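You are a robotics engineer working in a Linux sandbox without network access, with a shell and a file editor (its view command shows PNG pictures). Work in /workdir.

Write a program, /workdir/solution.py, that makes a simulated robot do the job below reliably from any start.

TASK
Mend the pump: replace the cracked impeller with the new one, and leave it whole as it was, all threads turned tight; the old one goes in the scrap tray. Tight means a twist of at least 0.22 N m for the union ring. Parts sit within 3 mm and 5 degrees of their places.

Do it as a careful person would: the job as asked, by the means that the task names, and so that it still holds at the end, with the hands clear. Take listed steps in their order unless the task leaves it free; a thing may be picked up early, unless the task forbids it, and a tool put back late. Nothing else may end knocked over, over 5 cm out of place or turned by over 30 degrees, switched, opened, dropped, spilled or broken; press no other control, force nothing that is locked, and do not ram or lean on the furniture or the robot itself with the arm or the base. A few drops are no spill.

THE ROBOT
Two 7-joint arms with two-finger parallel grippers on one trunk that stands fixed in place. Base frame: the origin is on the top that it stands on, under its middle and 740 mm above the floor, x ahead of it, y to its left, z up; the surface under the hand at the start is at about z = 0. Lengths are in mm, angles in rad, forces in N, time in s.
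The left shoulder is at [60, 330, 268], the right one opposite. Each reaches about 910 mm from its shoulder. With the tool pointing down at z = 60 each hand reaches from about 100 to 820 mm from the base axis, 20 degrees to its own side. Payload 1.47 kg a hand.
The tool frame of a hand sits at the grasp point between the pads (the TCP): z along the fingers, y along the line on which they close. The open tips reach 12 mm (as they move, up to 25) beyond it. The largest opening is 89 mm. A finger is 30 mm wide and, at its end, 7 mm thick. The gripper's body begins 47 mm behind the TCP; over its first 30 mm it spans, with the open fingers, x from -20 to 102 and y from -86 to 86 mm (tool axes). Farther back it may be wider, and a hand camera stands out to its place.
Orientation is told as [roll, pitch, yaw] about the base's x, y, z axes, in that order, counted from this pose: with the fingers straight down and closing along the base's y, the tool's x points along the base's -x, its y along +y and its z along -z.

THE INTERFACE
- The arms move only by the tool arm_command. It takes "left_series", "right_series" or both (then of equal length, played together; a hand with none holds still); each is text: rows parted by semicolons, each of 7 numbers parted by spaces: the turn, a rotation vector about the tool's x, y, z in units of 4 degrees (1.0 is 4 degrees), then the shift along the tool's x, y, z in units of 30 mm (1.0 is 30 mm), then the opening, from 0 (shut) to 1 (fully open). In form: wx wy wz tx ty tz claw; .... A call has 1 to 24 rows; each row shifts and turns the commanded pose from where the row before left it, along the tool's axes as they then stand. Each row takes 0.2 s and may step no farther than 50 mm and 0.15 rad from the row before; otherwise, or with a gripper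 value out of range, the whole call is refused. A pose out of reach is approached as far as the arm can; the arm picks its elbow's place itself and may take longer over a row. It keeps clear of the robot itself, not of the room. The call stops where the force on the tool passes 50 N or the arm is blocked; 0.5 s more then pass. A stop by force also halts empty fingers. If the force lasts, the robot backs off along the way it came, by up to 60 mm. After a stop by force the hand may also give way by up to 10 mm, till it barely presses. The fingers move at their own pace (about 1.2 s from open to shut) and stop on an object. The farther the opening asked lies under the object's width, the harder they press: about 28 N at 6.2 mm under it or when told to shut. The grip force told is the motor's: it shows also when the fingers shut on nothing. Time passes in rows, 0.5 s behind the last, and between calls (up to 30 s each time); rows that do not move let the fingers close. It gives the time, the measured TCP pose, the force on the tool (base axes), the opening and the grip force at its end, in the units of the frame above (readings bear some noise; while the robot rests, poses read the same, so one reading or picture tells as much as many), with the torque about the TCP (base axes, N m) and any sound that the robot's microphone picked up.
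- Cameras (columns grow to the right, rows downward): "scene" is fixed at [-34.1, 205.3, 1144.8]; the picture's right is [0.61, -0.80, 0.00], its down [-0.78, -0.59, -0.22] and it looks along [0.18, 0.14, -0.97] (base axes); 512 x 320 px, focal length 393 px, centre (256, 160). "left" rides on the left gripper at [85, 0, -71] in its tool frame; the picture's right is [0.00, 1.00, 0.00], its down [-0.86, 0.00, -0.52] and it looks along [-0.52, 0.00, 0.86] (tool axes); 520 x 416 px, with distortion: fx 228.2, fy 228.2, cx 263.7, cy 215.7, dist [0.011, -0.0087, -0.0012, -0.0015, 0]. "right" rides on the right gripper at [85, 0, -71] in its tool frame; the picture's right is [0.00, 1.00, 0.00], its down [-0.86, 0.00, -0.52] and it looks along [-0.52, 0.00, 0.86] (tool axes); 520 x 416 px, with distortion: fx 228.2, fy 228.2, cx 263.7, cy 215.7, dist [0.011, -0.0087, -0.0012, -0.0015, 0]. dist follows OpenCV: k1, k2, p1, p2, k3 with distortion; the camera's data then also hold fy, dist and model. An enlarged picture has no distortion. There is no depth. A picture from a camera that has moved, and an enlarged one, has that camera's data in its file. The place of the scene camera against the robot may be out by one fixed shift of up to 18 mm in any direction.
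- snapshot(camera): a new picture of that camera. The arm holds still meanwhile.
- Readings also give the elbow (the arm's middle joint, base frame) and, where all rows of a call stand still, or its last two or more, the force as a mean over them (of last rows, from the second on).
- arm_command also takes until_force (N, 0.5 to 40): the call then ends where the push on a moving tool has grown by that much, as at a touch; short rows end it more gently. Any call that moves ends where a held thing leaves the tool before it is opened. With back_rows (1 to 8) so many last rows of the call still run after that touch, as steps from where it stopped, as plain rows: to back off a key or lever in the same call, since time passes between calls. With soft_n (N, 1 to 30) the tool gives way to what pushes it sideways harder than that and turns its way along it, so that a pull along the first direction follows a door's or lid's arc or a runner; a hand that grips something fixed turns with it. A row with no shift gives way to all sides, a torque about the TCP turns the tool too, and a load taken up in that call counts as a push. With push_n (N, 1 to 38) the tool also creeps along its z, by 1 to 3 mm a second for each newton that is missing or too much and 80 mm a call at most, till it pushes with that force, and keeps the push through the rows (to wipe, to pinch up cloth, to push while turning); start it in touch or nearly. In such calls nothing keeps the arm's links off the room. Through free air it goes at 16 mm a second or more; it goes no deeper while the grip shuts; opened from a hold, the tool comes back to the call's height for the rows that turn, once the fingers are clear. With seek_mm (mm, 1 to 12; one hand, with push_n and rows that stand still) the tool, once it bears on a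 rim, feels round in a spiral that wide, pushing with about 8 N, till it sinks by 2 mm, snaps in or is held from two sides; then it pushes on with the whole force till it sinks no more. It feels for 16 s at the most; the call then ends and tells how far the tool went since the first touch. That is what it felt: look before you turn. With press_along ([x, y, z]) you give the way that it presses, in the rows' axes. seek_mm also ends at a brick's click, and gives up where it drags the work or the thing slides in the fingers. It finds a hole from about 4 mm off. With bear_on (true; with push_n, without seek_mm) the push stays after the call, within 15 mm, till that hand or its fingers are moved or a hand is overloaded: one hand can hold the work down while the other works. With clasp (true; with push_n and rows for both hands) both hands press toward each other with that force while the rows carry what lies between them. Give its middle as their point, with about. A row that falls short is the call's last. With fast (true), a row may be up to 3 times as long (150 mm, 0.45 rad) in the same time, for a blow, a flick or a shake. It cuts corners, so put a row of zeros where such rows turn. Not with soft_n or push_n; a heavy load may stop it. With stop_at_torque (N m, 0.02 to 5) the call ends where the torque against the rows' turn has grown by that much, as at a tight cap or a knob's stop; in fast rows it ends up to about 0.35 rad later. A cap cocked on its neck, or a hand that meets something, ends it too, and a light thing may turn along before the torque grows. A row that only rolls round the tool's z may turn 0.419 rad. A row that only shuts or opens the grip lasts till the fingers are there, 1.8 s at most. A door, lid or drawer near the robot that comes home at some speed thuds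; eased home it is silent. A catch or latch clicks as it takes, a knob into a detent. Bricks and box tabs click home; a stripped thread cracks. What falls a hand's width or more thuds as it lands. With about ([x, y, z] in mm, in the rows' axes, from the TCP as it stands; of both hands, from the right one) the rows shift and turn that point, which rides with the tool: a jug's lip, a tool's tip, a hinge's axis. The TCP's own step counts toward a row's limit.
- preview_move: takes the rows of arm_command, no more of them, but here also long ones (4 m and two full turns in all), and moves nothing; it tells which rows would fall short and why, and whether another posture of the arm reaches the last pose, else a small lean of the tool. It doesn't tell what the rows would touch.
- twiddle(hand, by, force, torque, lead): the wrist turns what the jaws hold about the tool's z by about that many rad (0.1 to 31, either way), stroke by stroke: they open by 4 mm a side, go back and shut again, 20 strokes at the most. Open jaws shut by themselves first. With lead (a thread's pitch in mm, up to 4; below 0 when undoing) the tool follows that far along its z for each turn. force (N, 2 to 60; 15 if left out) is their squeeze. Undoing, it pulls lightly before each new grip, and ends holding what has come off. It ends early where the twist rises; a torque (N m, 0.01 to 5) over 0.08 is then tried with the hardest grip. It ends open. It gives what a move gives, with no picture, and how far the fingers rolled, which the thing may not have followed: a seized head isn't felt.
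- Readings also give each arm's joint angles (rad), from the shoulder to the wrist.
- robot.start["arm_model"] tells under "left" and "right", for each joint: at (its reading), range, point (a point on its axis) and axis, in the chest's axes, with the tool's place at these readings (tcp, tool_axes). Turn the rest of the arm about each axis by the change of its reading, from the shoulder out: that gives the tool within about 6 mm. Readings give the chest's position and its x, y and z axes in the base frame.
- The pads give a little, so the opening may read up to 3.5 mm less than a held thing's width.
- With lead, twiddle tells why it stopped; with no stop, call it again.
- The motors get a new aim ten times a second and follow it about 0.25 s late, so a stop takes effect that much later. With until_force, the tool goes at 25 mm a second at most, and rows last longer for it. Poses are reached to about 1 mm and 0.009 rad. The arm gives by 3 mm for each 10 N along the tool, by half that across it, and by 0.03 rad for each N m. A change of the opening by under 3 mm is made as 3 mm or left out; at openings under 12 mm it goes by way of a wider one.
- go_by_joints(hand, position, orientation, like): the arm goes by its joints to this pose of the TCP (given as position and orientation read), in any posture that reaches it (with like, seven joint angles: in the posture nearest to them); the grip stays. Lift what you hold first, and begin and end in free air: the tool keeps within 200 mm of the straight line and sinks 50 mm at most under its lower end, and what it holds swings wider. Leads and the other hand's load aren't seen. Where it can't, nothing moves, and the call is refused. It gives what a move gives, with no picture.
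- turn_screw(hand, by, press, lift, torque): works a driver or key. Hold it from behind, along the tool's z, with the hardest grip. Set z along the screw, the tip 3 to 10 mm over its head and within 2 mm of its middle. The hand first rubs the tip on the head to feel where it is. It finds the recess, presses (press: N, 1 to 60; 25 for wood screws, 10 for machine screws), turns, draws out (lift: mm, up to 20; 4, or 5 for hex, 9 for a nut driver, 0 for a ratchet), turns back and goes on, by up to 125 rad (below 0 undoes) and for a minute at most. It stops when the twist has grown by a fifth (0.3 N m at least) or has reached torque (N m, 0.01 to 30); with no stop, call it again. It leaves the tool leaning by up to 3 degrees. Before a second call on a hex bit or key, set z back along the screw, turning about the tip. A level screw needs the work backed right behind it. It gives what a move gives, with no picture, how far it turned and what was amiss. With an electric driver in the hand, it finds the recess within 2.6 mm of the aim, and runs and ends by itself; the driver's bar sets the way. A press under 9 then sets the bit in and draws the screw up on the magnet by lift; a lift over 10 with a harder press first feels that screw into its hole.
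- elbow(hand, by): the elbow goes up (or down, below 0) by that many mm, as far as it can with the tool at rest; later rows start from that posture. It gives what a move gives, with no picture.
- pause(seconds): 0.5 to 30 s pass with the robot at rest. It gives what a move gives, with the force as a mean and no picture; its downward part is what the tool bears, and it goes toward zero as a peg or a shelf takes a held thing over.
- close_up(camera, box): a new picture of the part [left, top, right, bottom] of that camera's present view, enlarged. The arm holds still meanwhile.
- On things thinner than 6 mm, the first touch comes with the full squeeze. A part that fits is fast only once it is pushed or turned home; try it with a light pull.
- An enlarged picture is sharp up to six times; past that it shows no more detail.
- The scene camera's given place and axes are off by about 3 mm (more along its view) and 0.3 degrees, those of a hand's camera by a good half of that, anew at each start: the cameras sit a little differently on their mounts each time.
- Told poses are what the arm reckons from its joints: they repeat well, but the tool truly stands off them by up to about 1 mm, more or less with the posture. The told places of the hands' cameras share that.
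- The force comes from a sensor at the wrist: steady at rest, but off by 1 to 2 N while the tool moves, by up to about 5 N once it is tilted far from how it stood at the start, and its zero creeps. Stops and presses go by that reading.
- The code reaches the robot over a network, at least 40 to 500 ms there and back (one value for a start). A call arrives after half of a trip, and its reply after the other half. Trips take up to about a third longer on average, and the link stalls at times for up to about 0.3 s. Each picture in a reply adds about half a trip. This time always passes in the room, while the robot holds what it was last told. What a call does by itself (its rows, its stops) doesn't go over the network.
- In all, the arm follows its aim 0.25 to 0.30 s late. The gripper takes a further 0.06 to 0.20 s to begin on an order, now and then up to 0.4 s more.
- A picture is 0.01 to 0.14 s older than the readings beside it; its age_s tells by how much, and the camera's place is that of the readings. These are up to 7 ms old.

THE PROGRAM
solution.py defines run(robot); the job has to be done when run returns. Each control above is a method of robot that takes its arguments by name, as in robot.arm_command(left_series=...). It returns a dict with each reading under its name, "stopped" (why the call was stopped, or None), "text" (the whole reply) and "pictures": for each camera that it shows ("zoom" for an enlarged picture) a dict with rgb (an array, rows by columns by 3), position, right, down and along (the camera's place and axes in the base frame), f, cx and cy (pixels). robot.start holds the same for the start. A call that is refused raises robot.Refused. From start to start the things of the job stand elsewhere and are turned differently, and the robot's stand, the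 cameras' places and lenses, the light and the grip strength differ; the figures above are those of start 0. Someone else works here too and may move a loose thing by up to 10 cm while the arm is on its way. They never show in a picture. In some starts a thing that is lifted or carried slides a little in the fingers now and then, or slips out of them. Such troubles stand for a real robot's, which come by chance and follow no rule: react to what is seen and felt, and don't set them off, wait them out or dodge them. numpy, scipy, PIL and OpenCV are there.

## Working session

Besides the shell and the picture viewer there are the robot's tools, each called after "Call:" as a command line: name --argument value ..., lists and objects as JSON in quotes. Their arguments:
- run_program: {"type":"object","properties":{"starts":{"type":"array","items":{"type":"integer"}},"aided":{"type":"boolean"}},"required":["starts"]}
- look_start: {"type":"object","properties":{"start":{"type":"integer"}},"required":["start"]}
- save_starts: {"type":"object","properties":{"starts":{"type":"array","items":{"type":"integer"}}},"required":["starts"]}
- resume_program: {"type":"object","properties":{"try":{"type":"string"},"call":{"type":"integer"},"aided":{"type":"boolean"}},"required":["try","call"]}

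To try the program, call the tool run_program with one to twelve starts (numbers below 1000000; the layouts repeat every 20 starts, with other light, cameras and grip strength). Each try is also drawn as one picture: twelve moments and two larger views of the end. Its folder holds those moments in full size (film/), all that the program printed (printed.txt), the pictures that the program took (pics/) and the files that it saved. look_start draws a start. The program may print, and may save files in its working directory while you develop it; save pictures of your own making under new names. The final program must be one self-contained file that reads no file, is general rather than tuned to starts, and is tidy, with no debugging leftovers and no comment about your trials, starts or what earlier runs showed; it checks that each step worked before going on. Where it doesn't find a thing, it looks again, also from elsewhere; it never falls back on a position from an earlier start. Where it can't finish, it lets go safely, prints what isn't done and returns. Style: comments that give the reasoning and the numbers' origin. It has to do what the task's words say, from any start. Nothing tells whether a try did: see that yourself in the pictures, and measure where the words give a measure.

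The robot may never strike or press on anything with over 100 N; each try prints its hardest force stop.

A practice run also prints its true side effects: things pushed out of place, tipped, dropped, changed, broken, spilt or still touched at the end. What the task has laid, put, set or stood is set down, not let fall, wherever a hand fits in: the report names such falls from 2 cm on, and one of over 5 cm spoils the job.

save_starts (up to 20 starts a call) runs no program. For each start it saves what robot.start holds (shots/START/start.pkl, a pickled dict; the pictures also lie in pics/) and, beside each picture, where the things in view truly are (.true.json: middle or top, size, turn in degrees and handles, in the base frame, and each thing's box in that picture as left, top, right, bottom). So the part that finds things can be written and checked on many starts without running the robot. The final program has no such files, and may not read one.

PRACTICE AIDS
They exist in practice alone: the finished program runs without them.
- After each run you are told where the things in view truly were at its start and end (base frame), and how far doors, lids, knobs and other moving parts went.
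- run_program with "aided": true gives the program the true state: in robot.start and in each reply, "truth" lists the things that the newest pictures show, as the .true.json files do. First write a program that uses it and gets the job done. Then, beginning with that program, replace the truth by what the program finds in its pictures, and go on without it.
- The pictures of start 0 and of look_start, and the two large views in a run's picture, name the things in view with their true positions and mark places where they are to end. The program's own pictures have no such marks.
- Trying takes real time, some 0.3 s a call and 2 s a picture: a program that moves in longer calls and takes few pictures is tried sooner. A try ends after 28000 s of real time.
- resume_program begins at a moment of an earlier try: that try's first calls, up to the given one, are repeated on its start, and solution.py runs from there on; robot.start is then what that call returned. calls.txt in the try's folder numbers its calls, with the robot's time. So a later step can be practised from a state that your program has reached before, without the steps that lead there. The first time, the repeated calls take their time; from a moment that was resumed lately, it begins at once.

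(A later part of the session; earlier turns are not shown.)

```bash
cd /workdir && sed -n 1,330p src/p7_job.py
```

```text
# ------------------------------------------------------------------ the job

PITCH = 2.5                 # of the ring's thread, which holds for three turns
TURNS = 3
TIGHT = 0.22                # N m, as the task asks
STROKE = np.pi / 2          # one stroke of the wrist on the ring
LOOK = 80                   # parts are measured from this far above the height at which they are taken
TRAY_FLOOR = 4
HOUSING_TOP = 111
# Board, and motor with housing; then the circles on which the board's corners and the outlet lie.
# Those are mostly air, so a hand may feel its way into them if nothing else will do.
MAYBE = 1 / 6
PUMP_SHAPE = [(50, 12, 1), (31, 126, 1), (80, 14, MAYBE), (58, 100, MAYBE)]


class Mender:
    def __init__(self, robot):
        self.arms = Arms(robot)
        self.arms.things = self.things
        self.ring, self.cover, self.old, self.new = self.parts = new_parts()
        self.pump = self.tray = None
        self.hand = self.posture = None     # the hand that works on the pump, and its arm's posture there

    def things(self):
        things = [(p.place, p.radius, p.height, 1) if p.standing else (p.place, p.radius + 12, min(p.height, 2 * p.radius), 1)
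                  for p in self.parts if p.place is not None]
        if self.pump is not None:
            things += [(self.pump, *size) for size in PUMP_SHAPE]
            if self.cover.place is None and self.cover not in self.arms.held.values():
                things.append((self.pump, 12, self.cover.seat + self.cover.height, 1))
        return things + ([] if self.tray is None else [(self.tray, 80, 24, MAYBE)])

    # ---- finding things

    def survey(self):
        """Look round from where the hands stand, and from elsewhere until pump and tray are found."""
        arms = self.arms
        shots = arms.panorama('left') + arms.panorama('right') + [arms.shot('scene')]
        for camera in arms.tint:
            arms.tint[camera] = tint_of([arms.view(*shot) for shot in shots if shot[0] == camera])
        views = [arms.view(*shot) for shot in shots]
        elsewhere = self.viewpoints((300, 0))
        while True:
            arms.room = room = Room(views)
            self.pump, self.tray = next(iter(room.pumps()), None), room.tray(views)
            feet = [(chain.shoulder, 70) for chain in arms.chain.values()] + [((0, 0), 60)]
            room.map_obstacles(self.pump, feet + [(xy, 88) for xy in (self.pump, self.tray) if xy is not None])
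            if self.pump is not None and self.tray is not None:
                break
            more = next(elsewhere, None)
            if more is None:
                raise Trouble('the pump or the scrap tray is nowhere to be seen')
            views = views + more
        self.new.place = next(iter(room.sightings(self.new, views, self.taken(self.new))), None)
        note('survey', self.pump, self.tray, self.new.place)  #D
        self.choose_hand()

    def hover(self, xy, height):
        """Bring an empty hand to a height over a place. Gives that hand, or None."""
        arms = self.arms
        for hand in sorted(HANDS, key=lambda hand: abs(apart(arms.chain[hand].shoulder, xy) - 400) - 200 * (hand == self.hand)):
            if not arms.held[hand]:
                with contextlib.suppress(Trouble):
                    arms.visit(hand, xy, height, OPENING)
                    arms.jaws(hand, OPENING)
                    return hand

    def viewpoints(self, around):
        """Panoramas from high over the bench: first over one place, then over others, ever farther from it."""
        arms = self.arms
        grid = PLAN[10::50, 10::50][arms.room.margin[10::50, 10::50] > 40][:, :2]
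        for xy in [np.array(around, float)] + sorted(grid, key=lambda xy: apart(xy, around))[1:12]:
            hand = self.hover(xy, 330)
            if hand:
                yield [arms.view(*shot) for shot in arms.panorama(hand)] + [arms.look('scene')]

    def taken(self, part):
        """Patches in which something other than this part has been seen."""
        others = [(p.place, p.radius + 8) for p in self.parts if p is not part and p.place is not None]
        return others + [(self.pump, 84 if part.colour == 'brass' else 50)]

    def leads(self, part):
        """Points at which a loose part may be, from ever wider looks round the place where it was. Colour
        alone does not tell it from the pump, so the pump is looked at closely in any case."""
        last, part.place, tried = self.pump if part.place is None else part.place, None, []
        if apart(last, self.pump) < 20:
            yield at(self.pump, 125)
        for count, views in enumerate(self.viewpoints(last)):
            for view in views:
                self.hide_others(view, part)
            dump('views', (views, self.taken(part) + tried, part.name, TRUTH.get(NAMES.get(part.name, part.name))))  #D
            for xy in self.arms.room.sightings(part, views, self.taken(part) + tried, last)[:2]:
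                yield at(xy, 20)
                tried.append((xy, 15))
            if count == 0 and apart(last, self.pump) < 200:
                yield at(self.pump, 125)
                for way in circle(4) @ rz(0.4)[:2, :2]:
                    yield at(self.pump + 50 * way, 30)

    def hide_others(self, view, part):
        """Leave out the loose parts that have the same colour as this one."""
        view.hide([(*p.place, p.height / 2 if p.standing else p.radius, p.radius + (6 if p.standing else 13))
                   for p in self.parts if p is not part and p.place is not None and p.colour == part.colour])

    def inspect(self, part, point):
        """The pose of the part if close pictures from several sides show it near a point, or None."""
        arms = self.arms
        for _ in range(2):
            hand = self.hover(point[:2], CARRY)
            if not hand:
                return None
            views = [arms.zoom(hand, point, 70) for _ in arms.quarter_turns(hand)]
            for view in views:
                view.hide([(*self.pump, z, 30) for z in (30, 60, 90) if point[2] < HOUSING_TOP])
                self.hide_others(view, part)
            foot, axis, match = part.locate(views, point, 0 if point[2] < HOUSING_TOP else part.seat)
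            middle, lowest = foot + axis * part.height / 2, part.lowest(foot, axis)
            note('locate', part.name, point, foot, axis, 'low', lowest, 'ov', match, off(part, middle[:2]), [keep(v, 'l', part, foot, axis) for v in views][0])  #D
            # Something has to bear it: the bench, the tray, the pump's board or the pump itself.
            out = apart(middle, self.pump)
            borne = 70 < lowest < 135 if out < 35 else lowest < (24 if out < 90 else 16)
            if match < 0.4 or not borne:
                return None
            if apart(middle, point) < 40:
                break
            point = middle
        if match < part.likely:
            return None
        if lowest < 8 or out > 90:          # heights are less sure than that it rests on the bench
            foot[2] -= lowest - TRAY_FLOOR * (apart(middle, self.tray) < 45)
        part.place = middle[:2]
        return foot, axis

    def find(self, part):
        """The pose of a part that is not known to stand at its place."""
        for point in self.leads(part):
            pose = self.inspect(part, point)
            if pose:
                return pose
        raise Trouble(f'the {part.name} is nowhere to be found')

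    def measure(self, hand, part, xy, foot=0):
        """The place of an upright part near xy, from a close picture taken straight over it; or None."""
        arms = self.arms
        for spread in (30, 6, 6):
            arms.move(hand, at(xy, foot + part.grip + LOOK))
            view = arms.zoom(hand, at(xy, foot + part.height / 2), part.radius + spread + 8)
            self.hide_others(view, part)
            if foot and part is self.ring:      # the cover's barb hides some of it
                view.shown &= ~ndimage.binary_dilation(view.colour('brass'), iterations=2)
            guesses = xy + np.mgrid[-spread:spread + 1:6, -spread:spread + 1:6].reshape(2, -1).T
            seen, _, overlap = part.fit([view], lambda numbers: (at(numbers, foot), UP), [guesses])
            seen = seen[:2]
            note('measure', part.name, seen, round(overlap, 2), 'off', off(part, seen), keep(view, 'm', part, at(seen, foot)))  #D
            if overlap < 0.5:
                return None
            if apart(seen, xy) < 4 or apart(seen, xy) > 25:
                break
            xy = seen
        return seen

    # ---- taking and putting down

    def grasp(self, hand, part, width=None):
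        """Shut the jaws with their full force, and open them again unless they stop at the part's width."""
        width = width or part.width
        if abs(self.arms.jaws(hand, part.width - 12) - width) < 3.5:
            return True
        note('bad grasp', part.name, self.arms.read(hand, 'grip_width'))  #D
        self.arms.jaws(hand, width + part.play)
        return False

    def let_go(self, hand, **how):
        arms = self.arms
        part, arms.held[hand] = arms.held[hand], None
        arms.jaws(hand, arms.read(hand, 'grip_width') + part.play)
        arms.rise(hand, **how)

    def lift(self, hand, part, by):
        self.arms.held[hand], part.place = part, None
        self.arms.shift(hand, by * UP, step=12)

    def pick_up(self, hand, part):
        """Take a part that stands on the bench. False if it does not stand at its place."""
        arms = self.arms
        arms.jaws(hand, part.opening)
        # In the posture in which it was set down, or else near that at the pump: the arm swings round while it is empty.
        like = self.posture if part.posture is None else part.posture
        arms.visit(hand, part.place, part.grip, part.opening, like=like if hand == self.hand else None)
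        seen = self.measure(hand, part, part.place)
        if seen is None or apart(seen, part.place) > 20:
            part.place, part.standing = part.place if seen is None else seen, seen is not None
            return False
        arms.settle(hand, at(seen, part.height + 29))
        touch = arms.sink(hand, part.grip, step=4, until_force=5)
        if touch or not self.grasp(hand, part):
            note('pick failed', touch)  #D
            part.standing = False
            return False
        self.lift(hand, part, LOW)
        return True

    def grips(self, part, foot, axis):
        """Ways to take a part however it lies: (worth, hand, TCP, tool axes, width, how it is then righted).
        The jaws close across its axis; the hand leans along that, and rolls round it."""
        heading, floor = math.atan2(axis[1], axis[0]), part.lowest(foot, axis)
        floor = max(floor, HOUSING_TOP) if floor > 60 and not part.hole else floor
        rolls = np.radians([0, -20, 20, -35, 35] if abs(axis[2]) < 0.9 else [0, -30, 30, -60, 60, 90])
        for handle, side, lean, roll in itertools.product(part.handles, (-1, 1), np.radians(range(-45, 46, 15)), rolls):
            axes = Rotation.from_rotvec(roll * axis).as_matrix() @ down(heading + np.pi * (side < 0), side * lean)
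            place, hold = part.hold(foot, axis, handle, axes, floor)
            if hold > 0.2:
                righted = part.righted(axes.T @ (foot - place), axes.T @ axis)
                worth = min(hold, 0.6) - 0.6 * max(righted[0], 0.1) + 0.3 * axes[2, 2] ** 2 - 0.25 * (handle[2] > part.width)
                for hand in HANDS:
                    options = self.arms.options(hand, place[:2], place[2], handle[2] + part.play, touching=part.place, tools=[axes])
                    for slack, _ in options[:1]:
                        yield worth + 0.08 * min(slack, 8) + 0.1 * (hand == self.hand), hand, place, axes, handle[2], righted

    def stand_up(self, part, foot, axis):
        """Take a part that lies, or sits on something, and put it on free bench as upright as the hand can
        turn it. False if no hand finds room to try."""
        arms = self.arms
        # Chance has a small say, so that a grip that fails is not tried over and over.
        grips = sorted(self.grips(part, foot, axis), key=lambda grip: arms.random.uniform(0, 0.1) - grip[0])
        for worth, hand, place, axes, width, (tilt, lean, rest) in grips[:6]:
            note('stand up', part.name, len(grips), worth, hand, place, 'z', axes[:, 2], 'w', width, 'tilt, left, lean', np.degrees([math.acos(axis[2]), tilt, lean]), rest)  #D
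            arms.jaws(hand, width + part.play)
            try:
                arms.visit(hand, place[:2], place[2], width + part.play, touching=part.place, tools=[axes])
            except Trouble:
                continue
            before = place - 45 * axes[:, 2]
            if not arms.move(hand, before + 20 * UP, axes, until_force=6):
                arms.settle(hand, before, axes)
                arms.move(hand, place, axes, step=4, until_force=5)
            note('approach', arms.place(hand) - place, arms.read(hand, 'wrist_force'))  #D
            if np.linalg.norm(arms.place(hand) - place) < 4 and self.grasp(hand, part, width):
                self.lift(hand, part, LOW)
                self.put_aside(hand, {hand, self.hand}, rest, lean)
                part.standing = tilt < 0.1
            else:
                arms.shift(hand, -30 * axes[:, 2])
            return True
        return False

    def fetch(self, hand, part):
        """Get a loose part into a hand. If it is out of reach, the other hand passes it on."""
        arms = self.arms

        def takers():
            return [h for h in (hand, other(hand)) if arms.options(h, part.place, part.grip, part.opening)]
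        for _ in range(12):
            if part.place is not None and part.standing and takers():
                taker = takers()[0]
                if self.pick_up(taker, part):
                    if taker == hand:
                        return
                    self.put_aside(taker, HANDS)
            else:
                foot, axis = self.find(part)
                part.standing = axis[2] > math.cos(0.2) and part.lowest(foot, axis) < 2 and bool(takers())
                if not part.standing and not self.stand_up(part, foot, axis):
                    self.clear_round(hand, part)
        raise Trouble(f'the {part.name} cannot be picked up')

    def clear_round(self, hand, part):
        """Move the part that stands nearest to one that the hands cannot get at."""
        neighbours = [p for p in self.parts if p.standing and p.place is not None
                      and apart(p.place, part.place) < 130 and apart(p.place, self.tray) > 45]
        if not neighbours:
            raise Trouble(f'the {part.name} lies where no hand can take it')
        self.fetch(hand, min(neighbours, key=lambda p: apart(p.place, part.place)))
        self.put_aside(hand, {hand, self.hand})

    def set_down(self, hand, xy, rest, axes=None):
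        """Lower the held part until it stands, with the TCP at about the height rest, and let go.
        False if it meets something well before."""
        arms = self.arms
        part = arms.held[hand]
        arms.move(hand, at(xy, arms.aim[hand][0][2]), axes, step=20)
        slide = part.height - part.handles[0][0]        # so far it may have slid down in the fingers
        if arms.sink(hand, rest + slide + 2, step=5, until_force=5):
            arms.rise(hand, rest + LOW)
            return False
        arms.sink(hand, rest - 9, step=1.5, until_force=2.5)
        note('set down', part.name, arms.place(hand) - at(xy, rest), arms.read(hand, 'wrist_force'))  #D
        part.place, part.standing = arms.place(hand)[:2], True
        part.posture = arms.joints(hand) if hand == self.hand and arms.axes(hand)[2, 2] < -0.99 else None
        self.let_go(hand)
        return True

    def ground_is(self, hand, xy, radius, test):
        """Whether what the hand's camera shows of the ground round xy passes a test."""
        view = self.arms.look(hand)
        good, shown = view.sample(test(view), PLAN[near(xy, radius)])
        note('ground', xy, (good & shown).sum(), shown.sum(), len(shown), 'true', true_in_hand(self.arms, hand))  #D
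        return (good & shown).sum() >= 0.88 * shown.sum()

    def put_aside(self, hand, takers, rest=None, lean=0.0):
        """Stand the held part on bare bench near the pump, where all of takers reach it with ease."""
        arms, room = self.arms, self.arms.room
        part = arms.held[hand]
        rest = part.grip if rest is None else rest
        free = room.bare & (room.margin > 30) & ~patches([thing[:2] for thing in self.things()])
        space = ndimage.distance_transform_edt(free) * CELL
        score = space.clip(0, 110) - 0.25 * np.linalg.norm(PLAN[..., :2] - self.pump, axis=-1) - 1000 * (space < 55)
        for taker in takers:    # an arm works best 330 to 560 mm from its column
            score -= (abs(np.linalg.norm(PLAN[..., :2] - arms.chain[taker].shoulder[:2], axis=-1) - 445) - 115).clip(0)
        for _ in range(16):
            xy = PLAN.reshape(-1, 3)[score.argmax(), :2] * 1.0
            score[near(xy, 60)] = -np.inf
            if (all(any(slack > 10 for slack, _ in arms.options(h, xy, part.grip, part.opening)) for h in takers)
                    and any(slack > 0 for slack, _ in arms.options(hand, xy, rest, part.opening, tools=down(YAWS, lean)))):
                arms.visit(hand, xy, rest, part.opening, tools=down(YAWS, lean))
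                # Something may have been put there since the survey.
                if (self.ground_is(hand, xy, 50, lambda view: view.bare(0.2, 180))
                        and self.set_down(hand, xy, rest, down(yaw_of(arms.axes(hand)), lean))):
                    return True
        raise Trouble(f'there is no free place for the {part.name}')

    def tray_spot(self, hand):
        """A place in the tray that this hand reaches, as near the middle as will do; or None."""
        def worth(xy):
            options = self.arms.options(hand, xy, TRAY_FLOOR + self.old.grip, self.old.opening, touching=self.tray)
            return min(options[0][0], 25) - 0.1 * apart(xy, self.tray) if options else -np.inf
        # 25 mm along and 8 mm across keep the impeller 15 mm from the rim.
        spots = [self.tray[:2] + (rz(self.tray[2]) @ [25 * along, 8 * across, 0])[:2]
```

```bash
cd /workdir && sed -n 330,605p src/p7_job.py; cat src/debug.py src/x_stress.py src/x_go.py build.py
```

```text
        spots = [self.tray[:2] + (rz(self.tray[2]) @ [25 * along, 8 * across, 0])[:2]
                 for along, across in [(0, 0), *itertools.product((-1, 1), repeat=2)]]
        worths = [worth(spots[0])]
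        worths += [worth(xy) for xy in spots[1:] if worths[0] < 22]
        return spots[np.argmax(worths)] if max(worths) > -np.inf else None

    def scrap(self):
        """Stand the cracked impeller, which the pump's hand holds, in the tray."""
        arms, hand, old = self.arms, self.hand, self.old
        if self.tray_spot(hand) is None:
            self.put_aside(hand, HANDS)
            hand = other(hand)
            self.fetch(hand, old)
        spot = self.tray_spot(hand)
        if spot is not None:
            arms.visit(hand, spot, TRAY_FLOOR + old.grip, old.opening, touching=self.tray)
            red = self.ground_is(hand, spot, 24, lambda view: view.colour('red') | (view.light > 160))     # or glaring
            if red and self.set_down(hand, spot, TRAY_FLOOR + old.grip):
                return True
        # The tray has been moved: free the hand and look for it.
        self.put_aside(hand, {hand, self.hand})
        self.tray = next((tray for tray in map(arms.room.tray, self.viewpoints(self.tray[:2])) if tray is not None), None)
        if self.tray is None:
            raise Trouble('the scrap tray is nowhere to be seen')
        return False

    # ---- at the pump

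    def choose_hand(self):
        """The hand with the most room at the pump; each thing that it cannot reach costs a handing over."""
        def worth(hand):
            options = self.arms.options(hand, self.pump, self.ring.seat + self.ring.grip, self.ring.opening, STROKE)
            misses = sum([self.tray_spot(hand) is None, self.new.place is not None
                          and not self.arms.options(hand, self.new.place, self.new.grip, self.new.opening)])
            return min(options[0][0], 25) + 0.01 * options[0][0] - 18 * misses if options else -np.inf
        self.hand = max(HANDS, key=worth)

    def over_pump(self):
        """Every visit uses the same posture, so that the arm's own errors repeat."""
        self.posture = self.arms.visit(self.hand, self.pump, self.ring.seat + self.ring.grip, self.ring.opening,
                                       roll=STROKE, like=self.posture)

    def feel(self, part):
        """The TCP's height when the fingertips touch the top of a part on the pump."""
        arms, hand = self.arms, self.hand
        opening, tips = (38, 24) if part.hole else (0, 25)      # on the ring they stand beside the cover's cone
        top = part.seat + part.height + tips
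        arms.rise(hand, top + 21)
        arms.jaws(hand, opening)
        arms.settle(hand, at(self.pump, top + 18))
        arms.sink(hand, top - 6, step=1.5, until_force=3)
        height = arms.place(hand)[2]
        note('feel', part.name, height, height - top)  #D
        arms.shift(hand, 5 * UP)
        return height

    def on_ring(self, yaw, turns):
        """Take a new grip on the ring, which is this many turns undone."""
        arms, hand, ring = self.arms, self.hand, self.ring
        place = at(self.pump, ring.seat + ring.grip + PITCH * np.clip(turns, 0, TURNS))
        arms.jaws(hand, ring.opening)
        if arms.place(hand)[2] > place[2] + 8 and arms.sink(hand, place[2], step=4, until_force=8):
            raise Trouble('something is in the way of the fingers at the union ring')
        arms.shift(hand, (place - arms.aim[hand][0]) * UP, wrap(yaw_of(arms.aim[hand][1]) - yaw) * UP, spin=0.3)
        if np.linalg.norm(place - arms.aim[hand][0]) > 0.4 or arms.aim[hand][1][2, 2] > -math.cos(0.008):
            arms.move(hand, place)
        if not self.grasp(hand, ring):
            raise Trouble('the union ring is not between the fingers')
        self.centre(turns)

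    def centre(self, turns):
        """The jaws centre the tool on the ring along their line, and that corrects the pump's place."""
        if turns < TURNS - 1:
            line = self.arms.axes(self.hand)[:2, 1]
            self.pump = self.pump + line * (line @ (self.arms.place(self.hand)[:2] - self.pump))

    def unscrew(self, turns=0.0):
        """Undo the ring until it comes away in the hand."""
        arms, hand = self.arms, self.hand
        yaw = yaw_of(arms.chain[hand].tool(self.posture)[1])
        while turns < 2 * TURNS:
            self.on_ring(yaw, turns)
            stop = arms.shift(hand, PITCH * STROKE / (2 * np.pi) * UP, -STROKE * UP, spin=0.14 if turns == 0 else 0.25)
            turns += STROKE / (2 * np.pi)
            self.centre(turns)
            note('undo', turns, self.pump, arms.place(hand), arms.read(hand, 'wrist_force'), arms.read(hand, 'wrist_torque'), bool(stop))  #D
            # A light pull tells whether the thread has let go: if not, the arm gives way by under 10 mm.
            if turns > TURNS and not arms.shift(hand, 16 * UP, step=2, until_force=7):
                arms.held[hand] = self.ring
                return
        raise Trouble('the union ring does not come off')

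    def take_off_ring(self):
        arms, hand, ring = self.arms, self.hand, self.ring
        self.over_pump()
        seen = self.measure(hand, ring, self.pump, ring.seat)
        if seen is None:
            raise Trouble('the union ring is not on the pump')
        self.pump, axes = seen, arms.axes(hand)
        self.over_pump()
        ring.top = self.feel(ring)
        self.unscrew()
        arms.bias[hand] = axes.T @ at(seen - self.pump, 0)
        note('bias', arms.bias[hand], 'pump off', off(self.cover, self.pump))  #D

    def take_out(self, part):
        """Lift the cover off the pump, or pull the impeller off its spindle."""
        arms, hand = self.arms, self.hand
        self.over_pump()
        part.top = self.feel(part)
        for _ in range(3):
            arms.jaws(hand, part.opening)
            arms.settle(hand, at(self.pump, part.top + 5))
            touch = arms.sink(hand, part.seat + part.grip, step=4, until_force=6)
            if not touch and self.grasp(hand, part):
                # The arm gives way by up to 28 mm before a tight impeller begins to move.
                arms.held[hand] = part
                stop = arms.shift(hand, 46 * UP, step=2)
                note('pull', arms.place(hand), arms.read(hand, 'wrist_force'), stop)  #D
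                return
            arms.rise(hand)
        raise Trouble(f'the {part.name} cannot be gripped')

    def lower_in(self, part, rest, allowed):
        """Lower the held part down the pump's axis until it bears, no more than allowed above the height
        rest. If it does not get there, it sits askew in the fingers, and is put aside for a new grip."""
        arms, hand = self.arms, self.hand
        self.over_pump()
        arms.look(hand)  #D
        note('in hand', true_in_hand(arms, hand))  #D
        if not arms.move(hand, at(self.pump, 135 + part.grip), until_force=5):
            arms.settle(hand, at(self.pump, 130 + part.grip))
            arms.sink(hand, rest + part.grip - 6, step=2, until_force=4)
        note('lower', part.name, arms.place(hand) - at(self.pump, rest + part.grip), arms.read(hand, 'wrist_force'))  #D
        if arms.place(hand)[2] > rest + part.grip + allowed:
            arms.shift(hand, push_n=9, seek_mm=3)
            note('sought', part.name, arms.place(hand) - at(self.pump, rest + part.grip), arms.read(hand, 'wrist_force'))  #D
        if arms.place(hand)[2] > rest + part.grip + allowed:
            self.put_aside(hand, [hand])
            return False
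        return True

    def sits(self, part, top):
        """Whether a part that has been put on the pump is as low as it belongs; if not, it is loose again."""
        high = self.feel(part) - top
        note('sits', part.name, high)  #D
        part.place, part.standing = None if abs(high) < 1.5 else self.pump, False
        return abs(high) < 1.5

    def push_home(self):
        """Push down the pump's axis with just over the 35 N that a push fit may take. Under that load the
        arm bends aside, which would tilt the part and jam it; so each step steers back to the axis."""
        arms, hand = self.arms, self.hand
        forces = []  #D
        for _ in range(20):
            if arms.shift(hand, at(self.pump - arms.place(hand)[:2], -3), rows=2) or arms.read(hand, 'wrist_force')[2] > 36:
                break
            forces.append(round(arms.read(hand, 'wrist_force')[2]))  #D
        note('pushed', forces, arms.place(hand) - at(self.pump, self.new.seat + self.new.grip), arms.read(hand, 'wrist_force'))  #D
        arms.move(hand, at(self.pump, arms.place(hand)[2]))     # this takes the load off

    def fit_impeller(self):
        """The rotor meets its push fit 14 mm above its seat."""
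        arms, hand, new = self.arms, self.hand, self.new
        if not self.lower_in(new, new.seat, 18):
            return False
        self.push_home()
        # The stem may still lean along the pads. Jaws that shut on it crosswise draw it upright.
        arms.held[hand] = None
        arms.jaws(hand, new.opening)
        arms.settle(hand, at(self.pump, arms.place(hand)[2] + 3), down(yaw_of(arms.axes(hand)) + STROKE))
        if self.grasp(hand, new):
            arms.jaws(hand, new.opening)
        peek(self, new)  #D
        if self.sits(new, self.old.top):
            return True
        # It slides in the pads at about 25 N. If the fit is tighter than that, the fingertips press on its top.
        self.push_home()
        return self.sits(new, self.old.top)

    def fit_cover(self):
        """Its spigot has 1 mm of play in the housing; on the rim it stands 3 to 4 mm too high."""
        if not self.lower_in(self.cover, self.cover.seat, 2):
            return False
        self.let_go(self.hand, height=self.cover.top + 21)
        return self.sits(self.cover, self.cover.top)

    def tighten(self, yaw, turns):
        """Turn on in small steps until the ring has twice borne double the twist that is asked for. The
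        wrist may tremble against it, so a twist counts either way: a loose ring would yield to both."""
        arms, hand, borne = self.arms, self.hand, 0
        self.on_ring(yaw, turns)
        for _ in range(10):
            arms.shift(hand, turn=0.04 * UP, spin=0.02)
            note('over', np.degrees(wrap(yaw - yaw_of(arms.axes(hand)))), arms.read(hand, 'wrist_torque')[2])  #D
            borne += abs(arms.read(hand, 'wrist_torque')[2]) > 2 * TIGHT
            if borne == 2:
                return True
        return False

    def fit_ring(self):
        arms, hand, ring = self.arms, self.hand, self.ring
        if not self.lower_in(ring, ring.seat + PITCH * TURNS, 3):
            return False
        yaw = yaw_of(arms.axes(hand)) + STROKE
        arms.held[hand], turns, tight = None, TURNS, False
        while turns > -2 and not tight:
            self.on_ring(yaw, turns)
            stop = arms.shift(hand, -PITCH * STROKE / (2 * np.pi) * UP, STROKE * UP, spin=0.2 if turns > 0.6 else 0.1, stop_at_torque=0.15)
            turns -= max(0.05, wrap(yaw - yaw_of(arms.axes(hand))) / (2 * np.pi))
            note('screw', turns, arms.place(hand), arms.read(hand, 'wrist_force'), arms.read(hand, 'wrist_torque'), bool(stop))  #D
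            tight = stop and self.tighten(yaw, turns)
        arms.jaws(hand, ring.opening)
        if self.sits(ring, ring.top) and tight:
            return True
        ring.place = None
        self.unscrew(max(turns, 0))
        self.put_aside(hand, [hand])
        return False

    def transfer(self, part, put, take=None):
        """Get a part into the pump's hand and put it away, until that has worked."""
        for attempt in range(10):
            try:
                if take and attempt == 0:
                    take()
                else:
                    self.fetch(self.hand, part)
                checkpoint(self, 'held_' + part.name[:3])  #D
                if put():
                    return
            except Lost:
                note('LOST', part.name, part.place)  #D
                print(f'The {part.name} has slipped out of the fingers.')
        raise Trouble(f'the {part.name} cannot be brought to its place')

    def steps(self):
        def aside():
            return self.put_aside(self.hand, [self.hand])
        return [('find the pump and the scrap tray', self.survey),
                ('take the union ring off', lambda: self.transfer(self.ring, aside, self.take_off_ring)),
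                ('take the cover off', lambda: self.transfer(self.cover, aside, lambda: self.take_out(self.cover))),
                ('scrap the cracked impeller', lambda: self.transfer(self.old, self.scrap, lambda: self.take_out(self.old))),
                ('fit the new impeller', lambda: self.transfer(self.new, self.fit_impeller)),
                ('put the cover on', lambda: self.transfer(self.cover, self.fit_cover)),
                ('screw the union ring tight', lambda: self.transfer(self.ring, self.fit_ring))]

    def withdraw(self, hand):
        """Leave a hand empty, open and above everything. What it still holds goes on free bench, or
        else straight down until it bears."""
        arms = self.arms
        with contextlib.suppress(Trouble, Lost):
            if arms.held[hand]:
                self.put_aside(hand, [hand])
        with contextlib.suppress(Lost):
            if arms.held[hand]:
                arms.sink(hand, 20, step=4, until_force=4)
        arms.held[hand] = None
        arms.jaws(hand, arms.read(hand, 'grip_width') + 15)
        arms.rise(hand, CARRY + 30, until_force=15)


def run(robot):
    mender = Mender(robot)
    steps = mender.steps()
    try:
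        while steps:
            steps[0][1]()
            steps.pop(0)
        print('The pump is mended and the cracked impeller is in the scrap tray.')
    except (Trouble, robot.Refused) as error:
        print(f'Stopped: {error}. Not done:', '; '.join(name for name, _ in steps))
    finally:
        for hand in HANDS:
            mender.withdraw(hand)
        finish(mender)  #D


# ---- practice only
import os, pickle
np.set_printoptions(precision=2, suppress=True, linewidth=220)
LOG, TRUTH, CLOCK, COUNT = [], {}, [0, 0], [0]
NAMES = {'cover': 'pump cover'}
def note(*a):
    LOG.append(f'{CLOCK[1]:3d} {CLOCK[0]:5.0f} ' + ' '.join(f'{x:.2f}' if isinstance(x, (float, np.floating)) else str(x) for x in a))
    open('log.txt', 'a').write(LOG[-1] + '\n')
def watch(arms, control, arguments, reply):
    CLOCK[0] = reply.get('time', CLOCK[0]); CLOCK[1] += 1
    for t in reply.get('truth', []):
        TRUTH[t['name']] = t
    if 'left_position' in reply:
        h = arguments.get('hand') or ('left' if 'left_series' in arguments else 'right')
        rows = np.array([[float(v) for v in r.split()] for r in arguments.get(h + '_series', '0 0 0 0 0 0 0').split(';')])
        opts = {k: v for k, v in arguments.items() if not k.endswith('series') and k not in ('hand', 'position', 'orientation', 'like')}
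        f = lambda v, n=1: ' '.join(f'{x:.{n}f}' for x in v)
        open('trace.txt', 'a').write(f"{CLOCK[1]:3d} {CLOCK[0]:5.1f} {control[:3]} {h[0]} n{len(rows)} [{f(rows[:, :3].sum(0) * 4)} | {f(rows[:, 3:6].sum(0) * 30)}] {opts or ''} p {f(arms.place(h))} o {f(np.degrees(arms.read(h, 'orientation')))} F {f(arms.read(h, 'wrist_force'))} T {f(arms.read(h, 'wrist_torque'), 2)} w {arms.read(h, 'grip_width'):.1f} g {arms.read(h, 'gripper_force'):.0f} q {f(arms.joints(h), 2)} {'STOP' if reply['stopped'] else ''}\n")
    extra = [x for x in reply.get('text', '').split('\n') if x and not x.startswith(('left_', 'right_', 'head pan', 'chest', 'time', 'left joints', 'right joints', 'truth'))]
    extra = [x for x in extra if 'changed by as much' not in x and 'grew by the amount asked' not in x]
    if extra and control not in ('snapshot', 'close_up'):
        note('   >', control, [x[:170] for x in extra])
def off(part, xy):
    t = TRUTH.get(NAMES.get(part.name, part.name))
    return t and (np.array(xy) - t['centre'][:2], t['tilt'])
def true_in_hand(arms, hand):
    part = arms.held[hand]; t = part and TRUTH.get(NAMES.get(part.name, part.name))
    return t and (arms.axes(hand).T @ (t['centre'] - arms.place(hand)) - [0, 0, part.grip - part.height / 2], t['tilt'])
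def keep(view, tag, part=None, foot=None, axis=UP):
    COUNT[0] += 1; name = f'k{COUNT[0]:02d}{tag}'
    im = view.rgb[:, :, ::-1].clip(0, 255).astype(np.uint8).copy()
    pickle.dump(dict(rgb=im[:, :, ::-1], position=view.eye, right=view.axes[0], down=view.axes[1], along=view.axes[2], f=view.f,
                     cx=view.centre[0], cy=view.centre[1], shown=np.packbits(view.shown), part=part and part.name, foot=foot, axis=axis,
                     truth=part and TRUTH.get(NAMES.get(part.name, part.name))), open(name + '.pkl', 'wb'))
    if part is not None:
        cv2.drawContours(im, cv2.findContours(np.uint8(part.silhouette(view, foot, axis) > .5), cv2.RETR_LIST, cv2.CHAIN_APPROX_NONE)[0], -1, (255, 0, 255), 1)
    cv2.imwrite(name + '.jpg', im[::-1, ::-1])
    return name
def finish(mender):
    print('calls', CLOCK[1], 'time', CLOCK[0])
def checkpoint(m, name):
    a = m.arms
    state = dict(room={k: v for k, v in vars(a.room).items() if k not in ('views', 'bare_masks')}, parts=[vars(p) for p in m.parts],
                 mender={k: v for k, v in vars(m).items() if k not in ('arms', 'parts', 'ring', 'cover', 'old', 'new')},
                 arms=dict(claw=a.claw, bias=a.bias, aim=a.aim, tint=a.tint, state=dict(a.state, pictures={})), held={h: p and p.name for h, p in a.held.items()},
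                 start=a.robot.start, call=CLOCK[1])
    import gzip
    pickle.dump(state, gzip.open(f'cp_{name}_{CLOCK[1]}.gz', 'wb', 1))
class Proxy:
    def __init__(self, robot, start): self._robot, self.start = robot, start
    def __getattr__(self, name): return getattr(self._robot, name)
def restore(robot, path):
    import gzip, glob
    s = pickle.load(gzip.open(glob.glob(path)[0]))
    m = Mender(Proxy(robot, s['start'])); a = m.arms
    a.room = Room.__new__(Room); vars(a.room).update(s['room']); vars(m).update(s['mender']); vars(a).update(s['arms'])
    for p, v in zip(m.parts, s['parts']):
        vars(p).update({k: v[k] for k in ('place', 'posture', 'top', 'standing') if k in v})
    a.held = {h: next((p for p in m.parts if p.name == n), None) for h, n in s['held'].items()}
    CLOCK[1] = s['call']
    return m
def dump(name, thing):
    import gzip
    views, rest = thing[0], thing[1:]
    small = [dict(rgb=v.rgb.clip(0, 255).astype(np.uint8), position=v.eye, right=v.axes[0], down=v.axes[1], along=v.axes[2], f=v.f, cx=v.centre[0], cy=v.centre[1], shown=v.shown) for v in views]
    pickle.dump((small, *rest), gzip.open(f'{name}_{CLOCK[1]}.gz', 'wb', 1))
def peek(m, part):
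    a = m.arms
    if 'truth' in a.robot.start:
        a.rise(m.hand, 180); a.look(m.hand); t = TRUTH.get(NAMES.get(part.name, part.name)); note('true', part.name, t and (t['centre'], t['tilt'], t['foot_top_z']))
_call, _transfer = Arms.call, Mender.transfer
RNG, BUDGET = [None], [0, 0]
def transfer(self, part, put, take=None):
    if RNG[0] is None:
        RNG[0] = np.random.default_rng(int(abs(self.arms.robot.start['pictures']['scene']['position'][0]) * 10) + SEED)
    BUDGET[:] = RNG[0].random() < ODDS[part.name[:3]], RNG[0].integers(0, 7)
    return _transfer(self, part, put, take)
def call(self, control, **arguments):
    for hand, part in self.held.items():
        if part and BUDGET[0] and control == 'arm_command' and hand + '_series' in arguments and len(arguments) == 1:
            rows = [r.split() for r in arguments[hand + '_series'].split(';')]
            if len(rows) >= 3:
                BUDGET[1] -= 1
                if BUDGET[1] < 0:
                    BUDGET[0] = 0
                    k = RNG[0].integers(0, len(rows) - 2)
                    rows = rows[:k + 3]
                    for r in rows[k:]: r[6] = '%.3f' % min(1, (self.read(hand, 'grip_width') + 14) / 89)
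                    self.held[hand] = None
                    _call(self, control, **{hand + '_series': '; '.join(' '.join(r) for r in rows)})
                    note('DROP', part.name, self.place(hand)); print('drop', part.name, self.place(hand).round())
                    self.aim[hand] = self.pose(hand); part.place, part.standing = self.place(hand)[:2], False
                    raise Lost(part)
    return _call(self, control, **arguments)
Arms.call, Mender.transfer = call, transfer
def carry_on(m, first):
    """Go on with the job from a checkpoint at which a part is held; first = index of the step."""
    puts = {1: (m.ring, lambda: m.put_aside(m.hand, [m.hand])), 2: (m.cover, lambda: m.put_aside(m.hand, [m.hand])), 3: (m.old, m.scrap),
            4: (m.new, m.fit_impeller), 5: (m.cover, m.fit_cover), 6: (m.ring, m.fit_ring)}
    try:
        m.transfer(*puts[first], lambda: None)
        for name, step in m.steps()[first + 1:LAST + 1]:
            step()
        print('done')
    except Trouble as e:
        print('Stopped', e)
    for hand in HANDS: m.withdraw(hand)
    finish(m)
LAST = 6
def run(robot):
    carry_on(restore(robot, CP), FIRST)
import glob,sys
final='final' in sys.argv
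src=''.join(open(f).read() for f in sorted(glob.glob('/workdir/src/p[1-9]*.py')))
if final: src=''.join(l for l in src.splitlines(True) if not l.rstrip().endswith('#D'))
else:
    src+=open('/workdir/src/debug.py').read()
    for a in sys.argv[1:]:
        src+='\n'+(open(a).read() if a.endswith('.py') else a)+'\n'
compile(src,'solution.py','exec'); open('/workdir/solution.py','w').write(src); print(len(src.splitlines()),'lines')
```

```bash
cd /workdir && cp -r src src_bak4 && python build.py final && python -m pyflakes solution.py; grep -n "#D\|note(" solution.py | head
```

```text
1488 lines
python3.13: No module named pyflakes
```

Call:
run_program --starts '[100,101,102,103,104,105,106,107,108,109]'

```text
start 100: the program ran to its end; ended at 507 s after 349 calls; force stops 0; side effects: none; picture: runs/038_start100/film.png
truly, at the start (base frame, mm): new impeller middle [235.0, 33.0, 24.0], turned -63.0 degrees; pump cover middle [340.0, 150.0, 133.0], turned -90.0 degrees; union ring middle [340.0, 150.0, 111.0], turned -90.0 degrees; leaflet middle [601.0, 59.0, 133.0], turned -108.0 degrees
truly, at the end (base frame, mm): new impeller middle [340.0, 150.0, 102.0], turned -53.0 degrees; pump cover middle [340.0, 150.0, 133.0], turned -116.0 degrees; union ring middle [340.0, 150.0, 111.0], turned -90.0 degrees; leaflet middle [601.0, 59.0, 133.0], turned -108.0 degrees
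The cover has slipped out of the fingers.
The pump is mended and the cracked impeller is in the scrap tray.

start 101: the program ran to its end; ended at 476 s after 321 calls; force stops 0; side effects: none; picture: runs/038_start101/film.png
truly, at the start (base frame, mm): new impeller middle [105.0, 12.0, 24.0], turned 66.0 degrees; pump cover middle [113.0, -99.0, 133.0], turned 135.0 degrees; union ring middle [113.0, -99.0, 111.0], turned 135.0 degrees; scrap top [640.0, -222.0, 4.0], turned 134.0 degrees
truly, at the end (base frame, mm): new impeller middle [113.0, -99.0, 102.0], turned 126.0 degrees; pump cover middle [113.0, -99.0, 133.0], turned 136.0 degrees; union ring middle [113.0, -99.0, 111.0], turned 133.0 degrees; cracked impeller middle [644.0, -217.0, 28.0], turned 75.0 degrees; scrap top [640.0, -222.0, 4.0], turned 134.0 degrees; leaflet middle [-236.0, -93.0, 133.0], turned 120.0 degrees
The pump is mended and the cracked impeller is in the scrap tray.

start 102: the program ran to its end; ended at 671 s after 361 calls; force stops 0; side effects: none; picture: runs/038_start102/film.png
truly, at the start (base frame, mm): new impeller middle [163.0, 258.0, 24.0], turned -104.0 degrees; pump cover middle [110.0, 150.0, 133.0], turned 90.0 degrees; union ring middle [110.0, 150.0, 111.0], turned 90.0 degrees; scrap top [395.0, -310.0, 4.0], turned 89.0 degrees
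truly, at the end (base frame, mm): new impeller middle [110.0, 150.0, 102.0], turned -60.0 degrees; pump cover middle [110.0, 151.0, 133.0], turned 90.0 degrees; union ring middle [110.0, 150.0, 111.0], turned 87.0 degrees; scrap top [395.0, -310.0, 4.0], turned 89.0 degrees; leaflet middle [-146.0, 346.0, 133.0], turned 101.0 degrees
The pump is mended and the cracked impeller is in the scrap tray.

start 103: the program ran to its end; ended at 474 s after 323 calls; force stops 0; side effects: none; picture: runs/038_start103/film.png
truly, at the start (base frame, mm): new impeller middle [394.0, -24.0, 24.0], turned 93.0 degrees; pump cover middle [340.0, 100.0, 133.0], turned -90.0 degrees; union ring middle [340.0, 100.0, 111.0], turned -90.0 degrees; scrap top [55.0, 560.0, 4.0], turned -91.0 degrees; leaflet middle [630.0, -79.0, 133.0], turned -86.0 degrees
truly, at the end (base frame, mm): pump cover middle [340.0, 99.0, 133.0], turned -90.0 degrees; union ring middle [340.0, 100.0, 111.0], turned -88.0 degrees; cracked impeller middle [53.0, 567.0, 28.0], turned -26.0 degrees; scrap top [55.0, 560.0, 4.0], turned -91.0 degrees; leaflet middle [630.0, -79.0, 133.0], turned -86.0 degrees
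The pump is mended and the cracked impeller is in the scrap tray.

start 104: the program ran to its end; ended at 374 s after 313 calls; force stops 0; side effects: none; picture: runs/038_start104/film.png
truly, at the start (base frame, mm): new impeller middle [172.0, 267.0, 24.0], turned 60.0 degrees; pump cover middle [260.0, 300.0, 133.0], turned 90.0 degrees; union ring middle [260.0, 300.0, 111.0], turned 90.0 degrees; scrap top [545.0, -160.0, 4.0], turned 89.0 degrees
truly, at the end (base frame, mm): new impeller middle [170.0, 266.0, 24.0], turned 59.0 degrees; pump cover middle [160.0, 130.0, 27.0], turned 105.0 degrees; union ring middle [300.0, 116.0, 9.0], turned -179.0 degrees; cracked impeller middle [554.0, -157.0, 28.0], turned 12.0 degrees; scrap top [545.0, -160.0, 4.0], turned 89.0 degrees; leaflet middle [60.0, 633.0, 133.0], turned 88.0 degrees
Stopped: the right hand finds no way to (260, 300). Not done: fit the new impeller; put the cover on; screw the union ring tight

start 105: the program ran to its end; ended at 617 s after 416 calls; force stops 0; side effects: none; picture: runs/038_start105/film.png
truly, at the start (base frame, mm): new impeller middle [363.0, -20.0, 24.0], turned 130.0 degrees; pump cover middle [340.0, 100.0, 133.0], turned -90.0 degrees; union ring middle [340.0, 100.0, 111.0], turned -90.0 degrees; scrap top [55.0, 560.0, 4.0], turned -91.0 degrees; leaflet middle [558.0, -186.0, 133.0], turned -90.0 degrees
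truly, at the end (base frame, mm): new impeller middle [340.0, 100.0, 102.0], turned 57.0 degrees; pump cover middle [340.0, 101.0, 133.0], turned -90.0 degrees; union ring middle [340.0, 100.0, 111.0], turned -98.0 degrees; cracked impeller middle [58.0, 563.0, 28.0], turned -16.0 degrees; scrap top [55.0, 560.0, 4.0], turned -91.0 degrees; leaflet middle [558.0, -186.0, 133.0], turned -90.0 degrees
The new impeller has slipped out of the fingers.
The pump is mended and the cracked impeller is in the scrap tray.

start 106: the program ran to its end; ended at 482 s after 313 calls; force stops 0; side effects: none; picture: runs/038_start106/film.png
truly, at the start (base frame, mm): new impeller middle [66.0, 67.0, 24.0], turned -27.0 degrees; pump cover middle [113.0, -99.0, 133.0], turned 135.0 degrees; union ring middle [113.0, -99.0, 111.0], turned 135.0 degrees; scrap top [640.0, -222.0, 4.0], turned 134.0 degrees
truly, at the end (base frame, mm): new impeller middle [113.0, -99.0, 102.0], turned -29.0 degrees; pump cover middle [114.0, -99.0, 133.0], turned 135.0 degrees; union ring middle [113.0, -99.0, 111.0], turned 134.0 degrees; cracked impeller middle [639.0, -224.0, 28.0], turned 73.0 degrees; scrap top [640.0, -222.0, 4.0], turned 134.0 degrees; leaflet middle [-261.0, -65.0, 133.0], turned 123.0 degrees
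The pump is mended and the cracked impeller is in the scrap tray.

start 107: the program ran to its end; ended at 530 s after 364 calls; force stops 0; side effects: none; picture: runs/038_start107/film.png
truly, at the start (base frame, mm): new impeller middle [140.0, -76.0, 24.0], turned -44.0 degrees; pump cover middle [290.0, 50.0, 133.0], turned -90.0 degrees; union ring middle [290.0, 50.0, 111.0], turned -90.0 degrees; scrap top [5.0, 510.0, 4.0], turned -91.0 degrees; leaflet middle [535.0, -128.0, 133.0], turned -105.0 degrees
truly, at the end (base frame, mm): new impeller middle [290.0, 50.0, 102.0], turned -90.0 degrees; pump cover middle [290.0, 49.0, 133.0], turned -90.0 degrees; union ring middle [290.0, 50.0, 111.0], turned -88.0 degrees; cracked impeller middle [-5.0, 538.0, 28.0], turned -15.0 degrees; scrap top [5.0, 510.0, 4.0], turned -91.0 degrees; leaflet middle [535.0, -128.0, 133.0], turned -105.0 degrees
The pump is mended and the cracked impeller is in the scrap tray.

start 108: the program ran to its end; ended at 534 s after 347 calls; force stops 0; side effects: none; picture: runs/038_start108/film.png
truly, at the start (base frame, mm): new impeller middle [138.0, 224.0, 24.0], turned -130.0 degrees; pump cover middle [10.0, 150.0, 133.0], turned 90.0 degrees; union ring middle [10.0, 150.0, 111.0], turned 90.0 degrees; scrap top [295.0, -310.0, 4.0], turned 89.0 degrees
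truly, at the end (base frame, mm): pump cover middle [10.0, 149.0, 133.0], turned 90.0 degrees; union ring middle [10.0, 150.0, 111.0], turned 85.0 degrees; leaflet middle [-223.0, 332.0, 133.0], turned 108.0 degrees
The pump is mended and the cracked impeller is in the scrap tray.

start 109: the program ran to its end; ended at 698 s after 411 calls; force stops 0; side effects: none; picture: runs/038_start109/film.png
truly, at the start (base frame, mm): new impeller middle [235.0, -154.0, 24.0], turned -92.0 degrees; pump cover middle [290.0, 50.0, 133.0], turned -90.0 degrees; union ring middle [290.0, 50.0, 111.0], turned -90.0 degrees; scrap top [5.0, 510.0, 4.0], turned -91.0 degrees; leaflet middle [473.0, -163.0, 133.0], turned -96.0 degrees
truly, at the end (base frame, mm): pump cover middle [291.0, 49.0, 133.0], turned -87.0 degrees; union ring middle [290.0, 50.0, 111.0], turned -92.0 degrees; cracked impeller middle [0.0, 534.0, 28.0], turned 14.0 degrees; leaflet middle [473.0, -163.0, 133.0], turned -96.0 degrees
The pump is mended and the cracked impeller is in the scrap tray.
```

```bash
cd /workdir && ls runs/038_start104 && wc -l runs/038_start104/calls.txt && sed -n 150,313p runs/038_start104/calls.txt | cut -c1-220
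```

```text
calls.txt
film
film.png
pics
printed.txt
solution.py
268 runs/038_start104/calls.txt
150 227.8 s arm_command
151 230.2 s arm_command
152 233.1 s arm_command
153 234.3 s arm_command
154 236.1 s arm_command
155 237.0 s arm_command
156 239.7 s go_by_joints
157 241.4 s go_by_joints
158 242.3 s arm_command
159 242.3 s close_up
160 243.2 s arm_command
161 244.0 s arm_command
162 244.8 s arm_command
163 247.2 s go_by_joints
164 248.6 s go_by_joints
165 250.2 s arm_command
166 250.2 s snapshot
167 250.3 s snapshot
168 252.7 s go_by_joints
169 253.9 s go_by_joints
170 254.7 s arm_command
171 254.8 s close_up
172 256.8 s arm_command
173 259.1 s go_by_joints
174 260.3 s go_by_joints
175 261.1 s arm_command
176 261.1 s close_up
177 262.0 s arm_command
178 262.8 s arm_command
179 263.6 s arm_command
180 264.4 s arm_command
181 266.7 s go_by_joints
182 267.9 s go_by_joints
183 269.5 s arm_command
184 269.6 s snapshot
185 269.7 s snapshot
186 271.1 s go_by_joints
187 271.9 s arm_command
188 271.9 s close_up
189 273.9 s arm_command
190 275.4 s go_by_joints
191 276.6 s go_by_joints
192 277.4 s arm_command
193 277.5 s close_up
194 278.4 s arm_command
195 279.5 s arm_command
196 280.3 s arm_command
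197 281.1 s arm_command
198 282.5 s go_by_joints
199 283.7 s go_by_joints
200 285.3 s arm_command
201 285.4 s snapshot
202 285.5 s snapshot
203 287.1 s go_by_joints
204 288.3 s go_by_joints
205 289.1 s arm_command
206 289.2 s close_up
207 291.6 s arm_command
208 293.4 s go_by_joints
209 294.6 s go_by_joints
210 295.4 s arm_command
211 295.5 s close_up
212 296.4 s arm_command
213 297.2 s arm_command
214 298.0 s arm_command
215 298.8 s arm_command
216 300.3 s go_by_joints
217 301.5 s go_by_joints
218 303.1 s arm_command
219 303.2 s snapshot
220 303.3 s snapshot
221 304.6 s go_by_joints
222 305.4 s arm_command
223 305.5 s close_up
224 307.4 s arm_command
225 309.8 s go_by_joints
226 310.9 s go_by_joints
227 313.3 s arm_command
228 313.4 s close_up
229 314.7 s arm_command
230 316.3 s arm_command
231 317.7 s arm_command
232 319.5 s arm_command
233 322.5 s go_by_joints
234 323.3 s arm_command
235 325.1 s go_by_joints
236 325.9 s arm_command
237 327.3 s go_by_joints
238 328.1 s arm_command
239 329.7 s go_by_joints
240 330.5 s arm_command
241 332.9 s go_by_joints
242 333.7 s arm_command
243 336.2 s go_by_joints
244 337.0 s arm_command
245 338.8 s go_by_joints
246 339.6 s arm_command
247 341.0 s go_by_joints
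248 341.8 s arm_command
249 343.7 s go_by_joints
250 344.5 s arm_command
251 347.8 s go_by_joints
252 348.6 s arm_command
253 350.2 s arm_command
254 351.8 s go_by_joints
255 352.6 s arm_command
256 353.8 s go_by_joints
257 354.6 s arm_command
258 356.1 s arm_command
259 357.7 s arm_command
260 359.2 s arm_command
261 360.8 s arm_command
262 362.2 s arm_command
263 363.8 s arm_command
264 365.4 s arm_command
265 367.1 s arm_command
266 372.0 s arm_command
267 373.2 s arm_command
268 374.4 s arm_command
```

View /workdir/runs/038_start104/film.png

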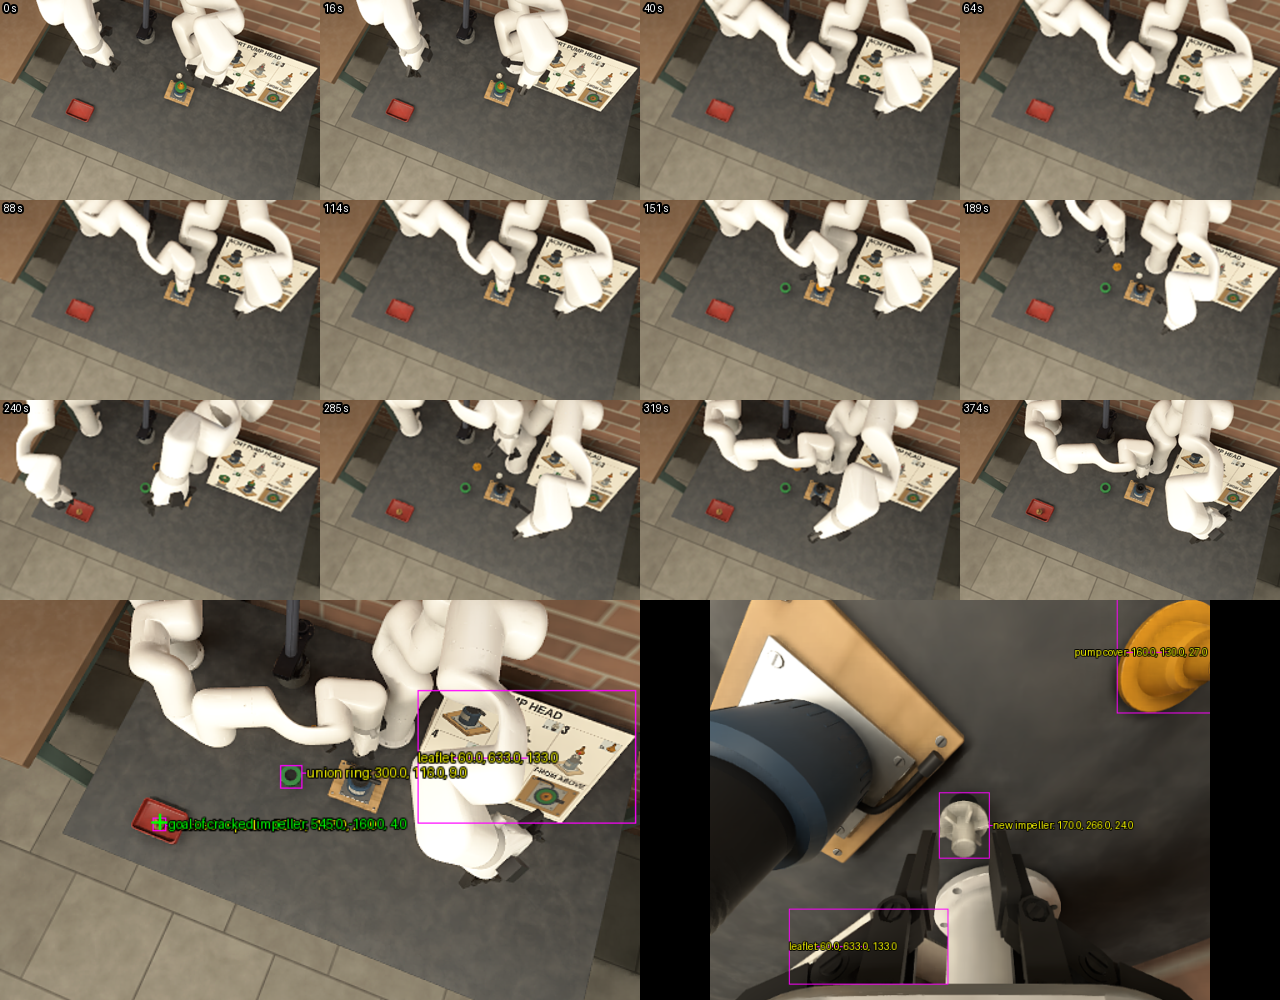

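```bash
cd /workdir && python build.py && ls runs/038_start104/pics | tail -30
```

```text
1593 lines
200_scene.json
200_scene.png
204_zoom.json
204_zoom.png
209_zoom.json
209_zoom.png
218_right.json
218_right.png
219_scene.json
219_scene.png
222_zoom.json
222_zoom.png
227_zoom.json
227_zoom.png
236_right.json
236_right.png
237_scene.json
237_scene.png
241_zoom.json
241_zoom.png
246_zoom.json
246_zoom.png
255_right.json
255_right.png
256_scene.json
256_scene.png
259_zoom.json
259_zoom.png
264_zoom.json
264_zoom.png
```

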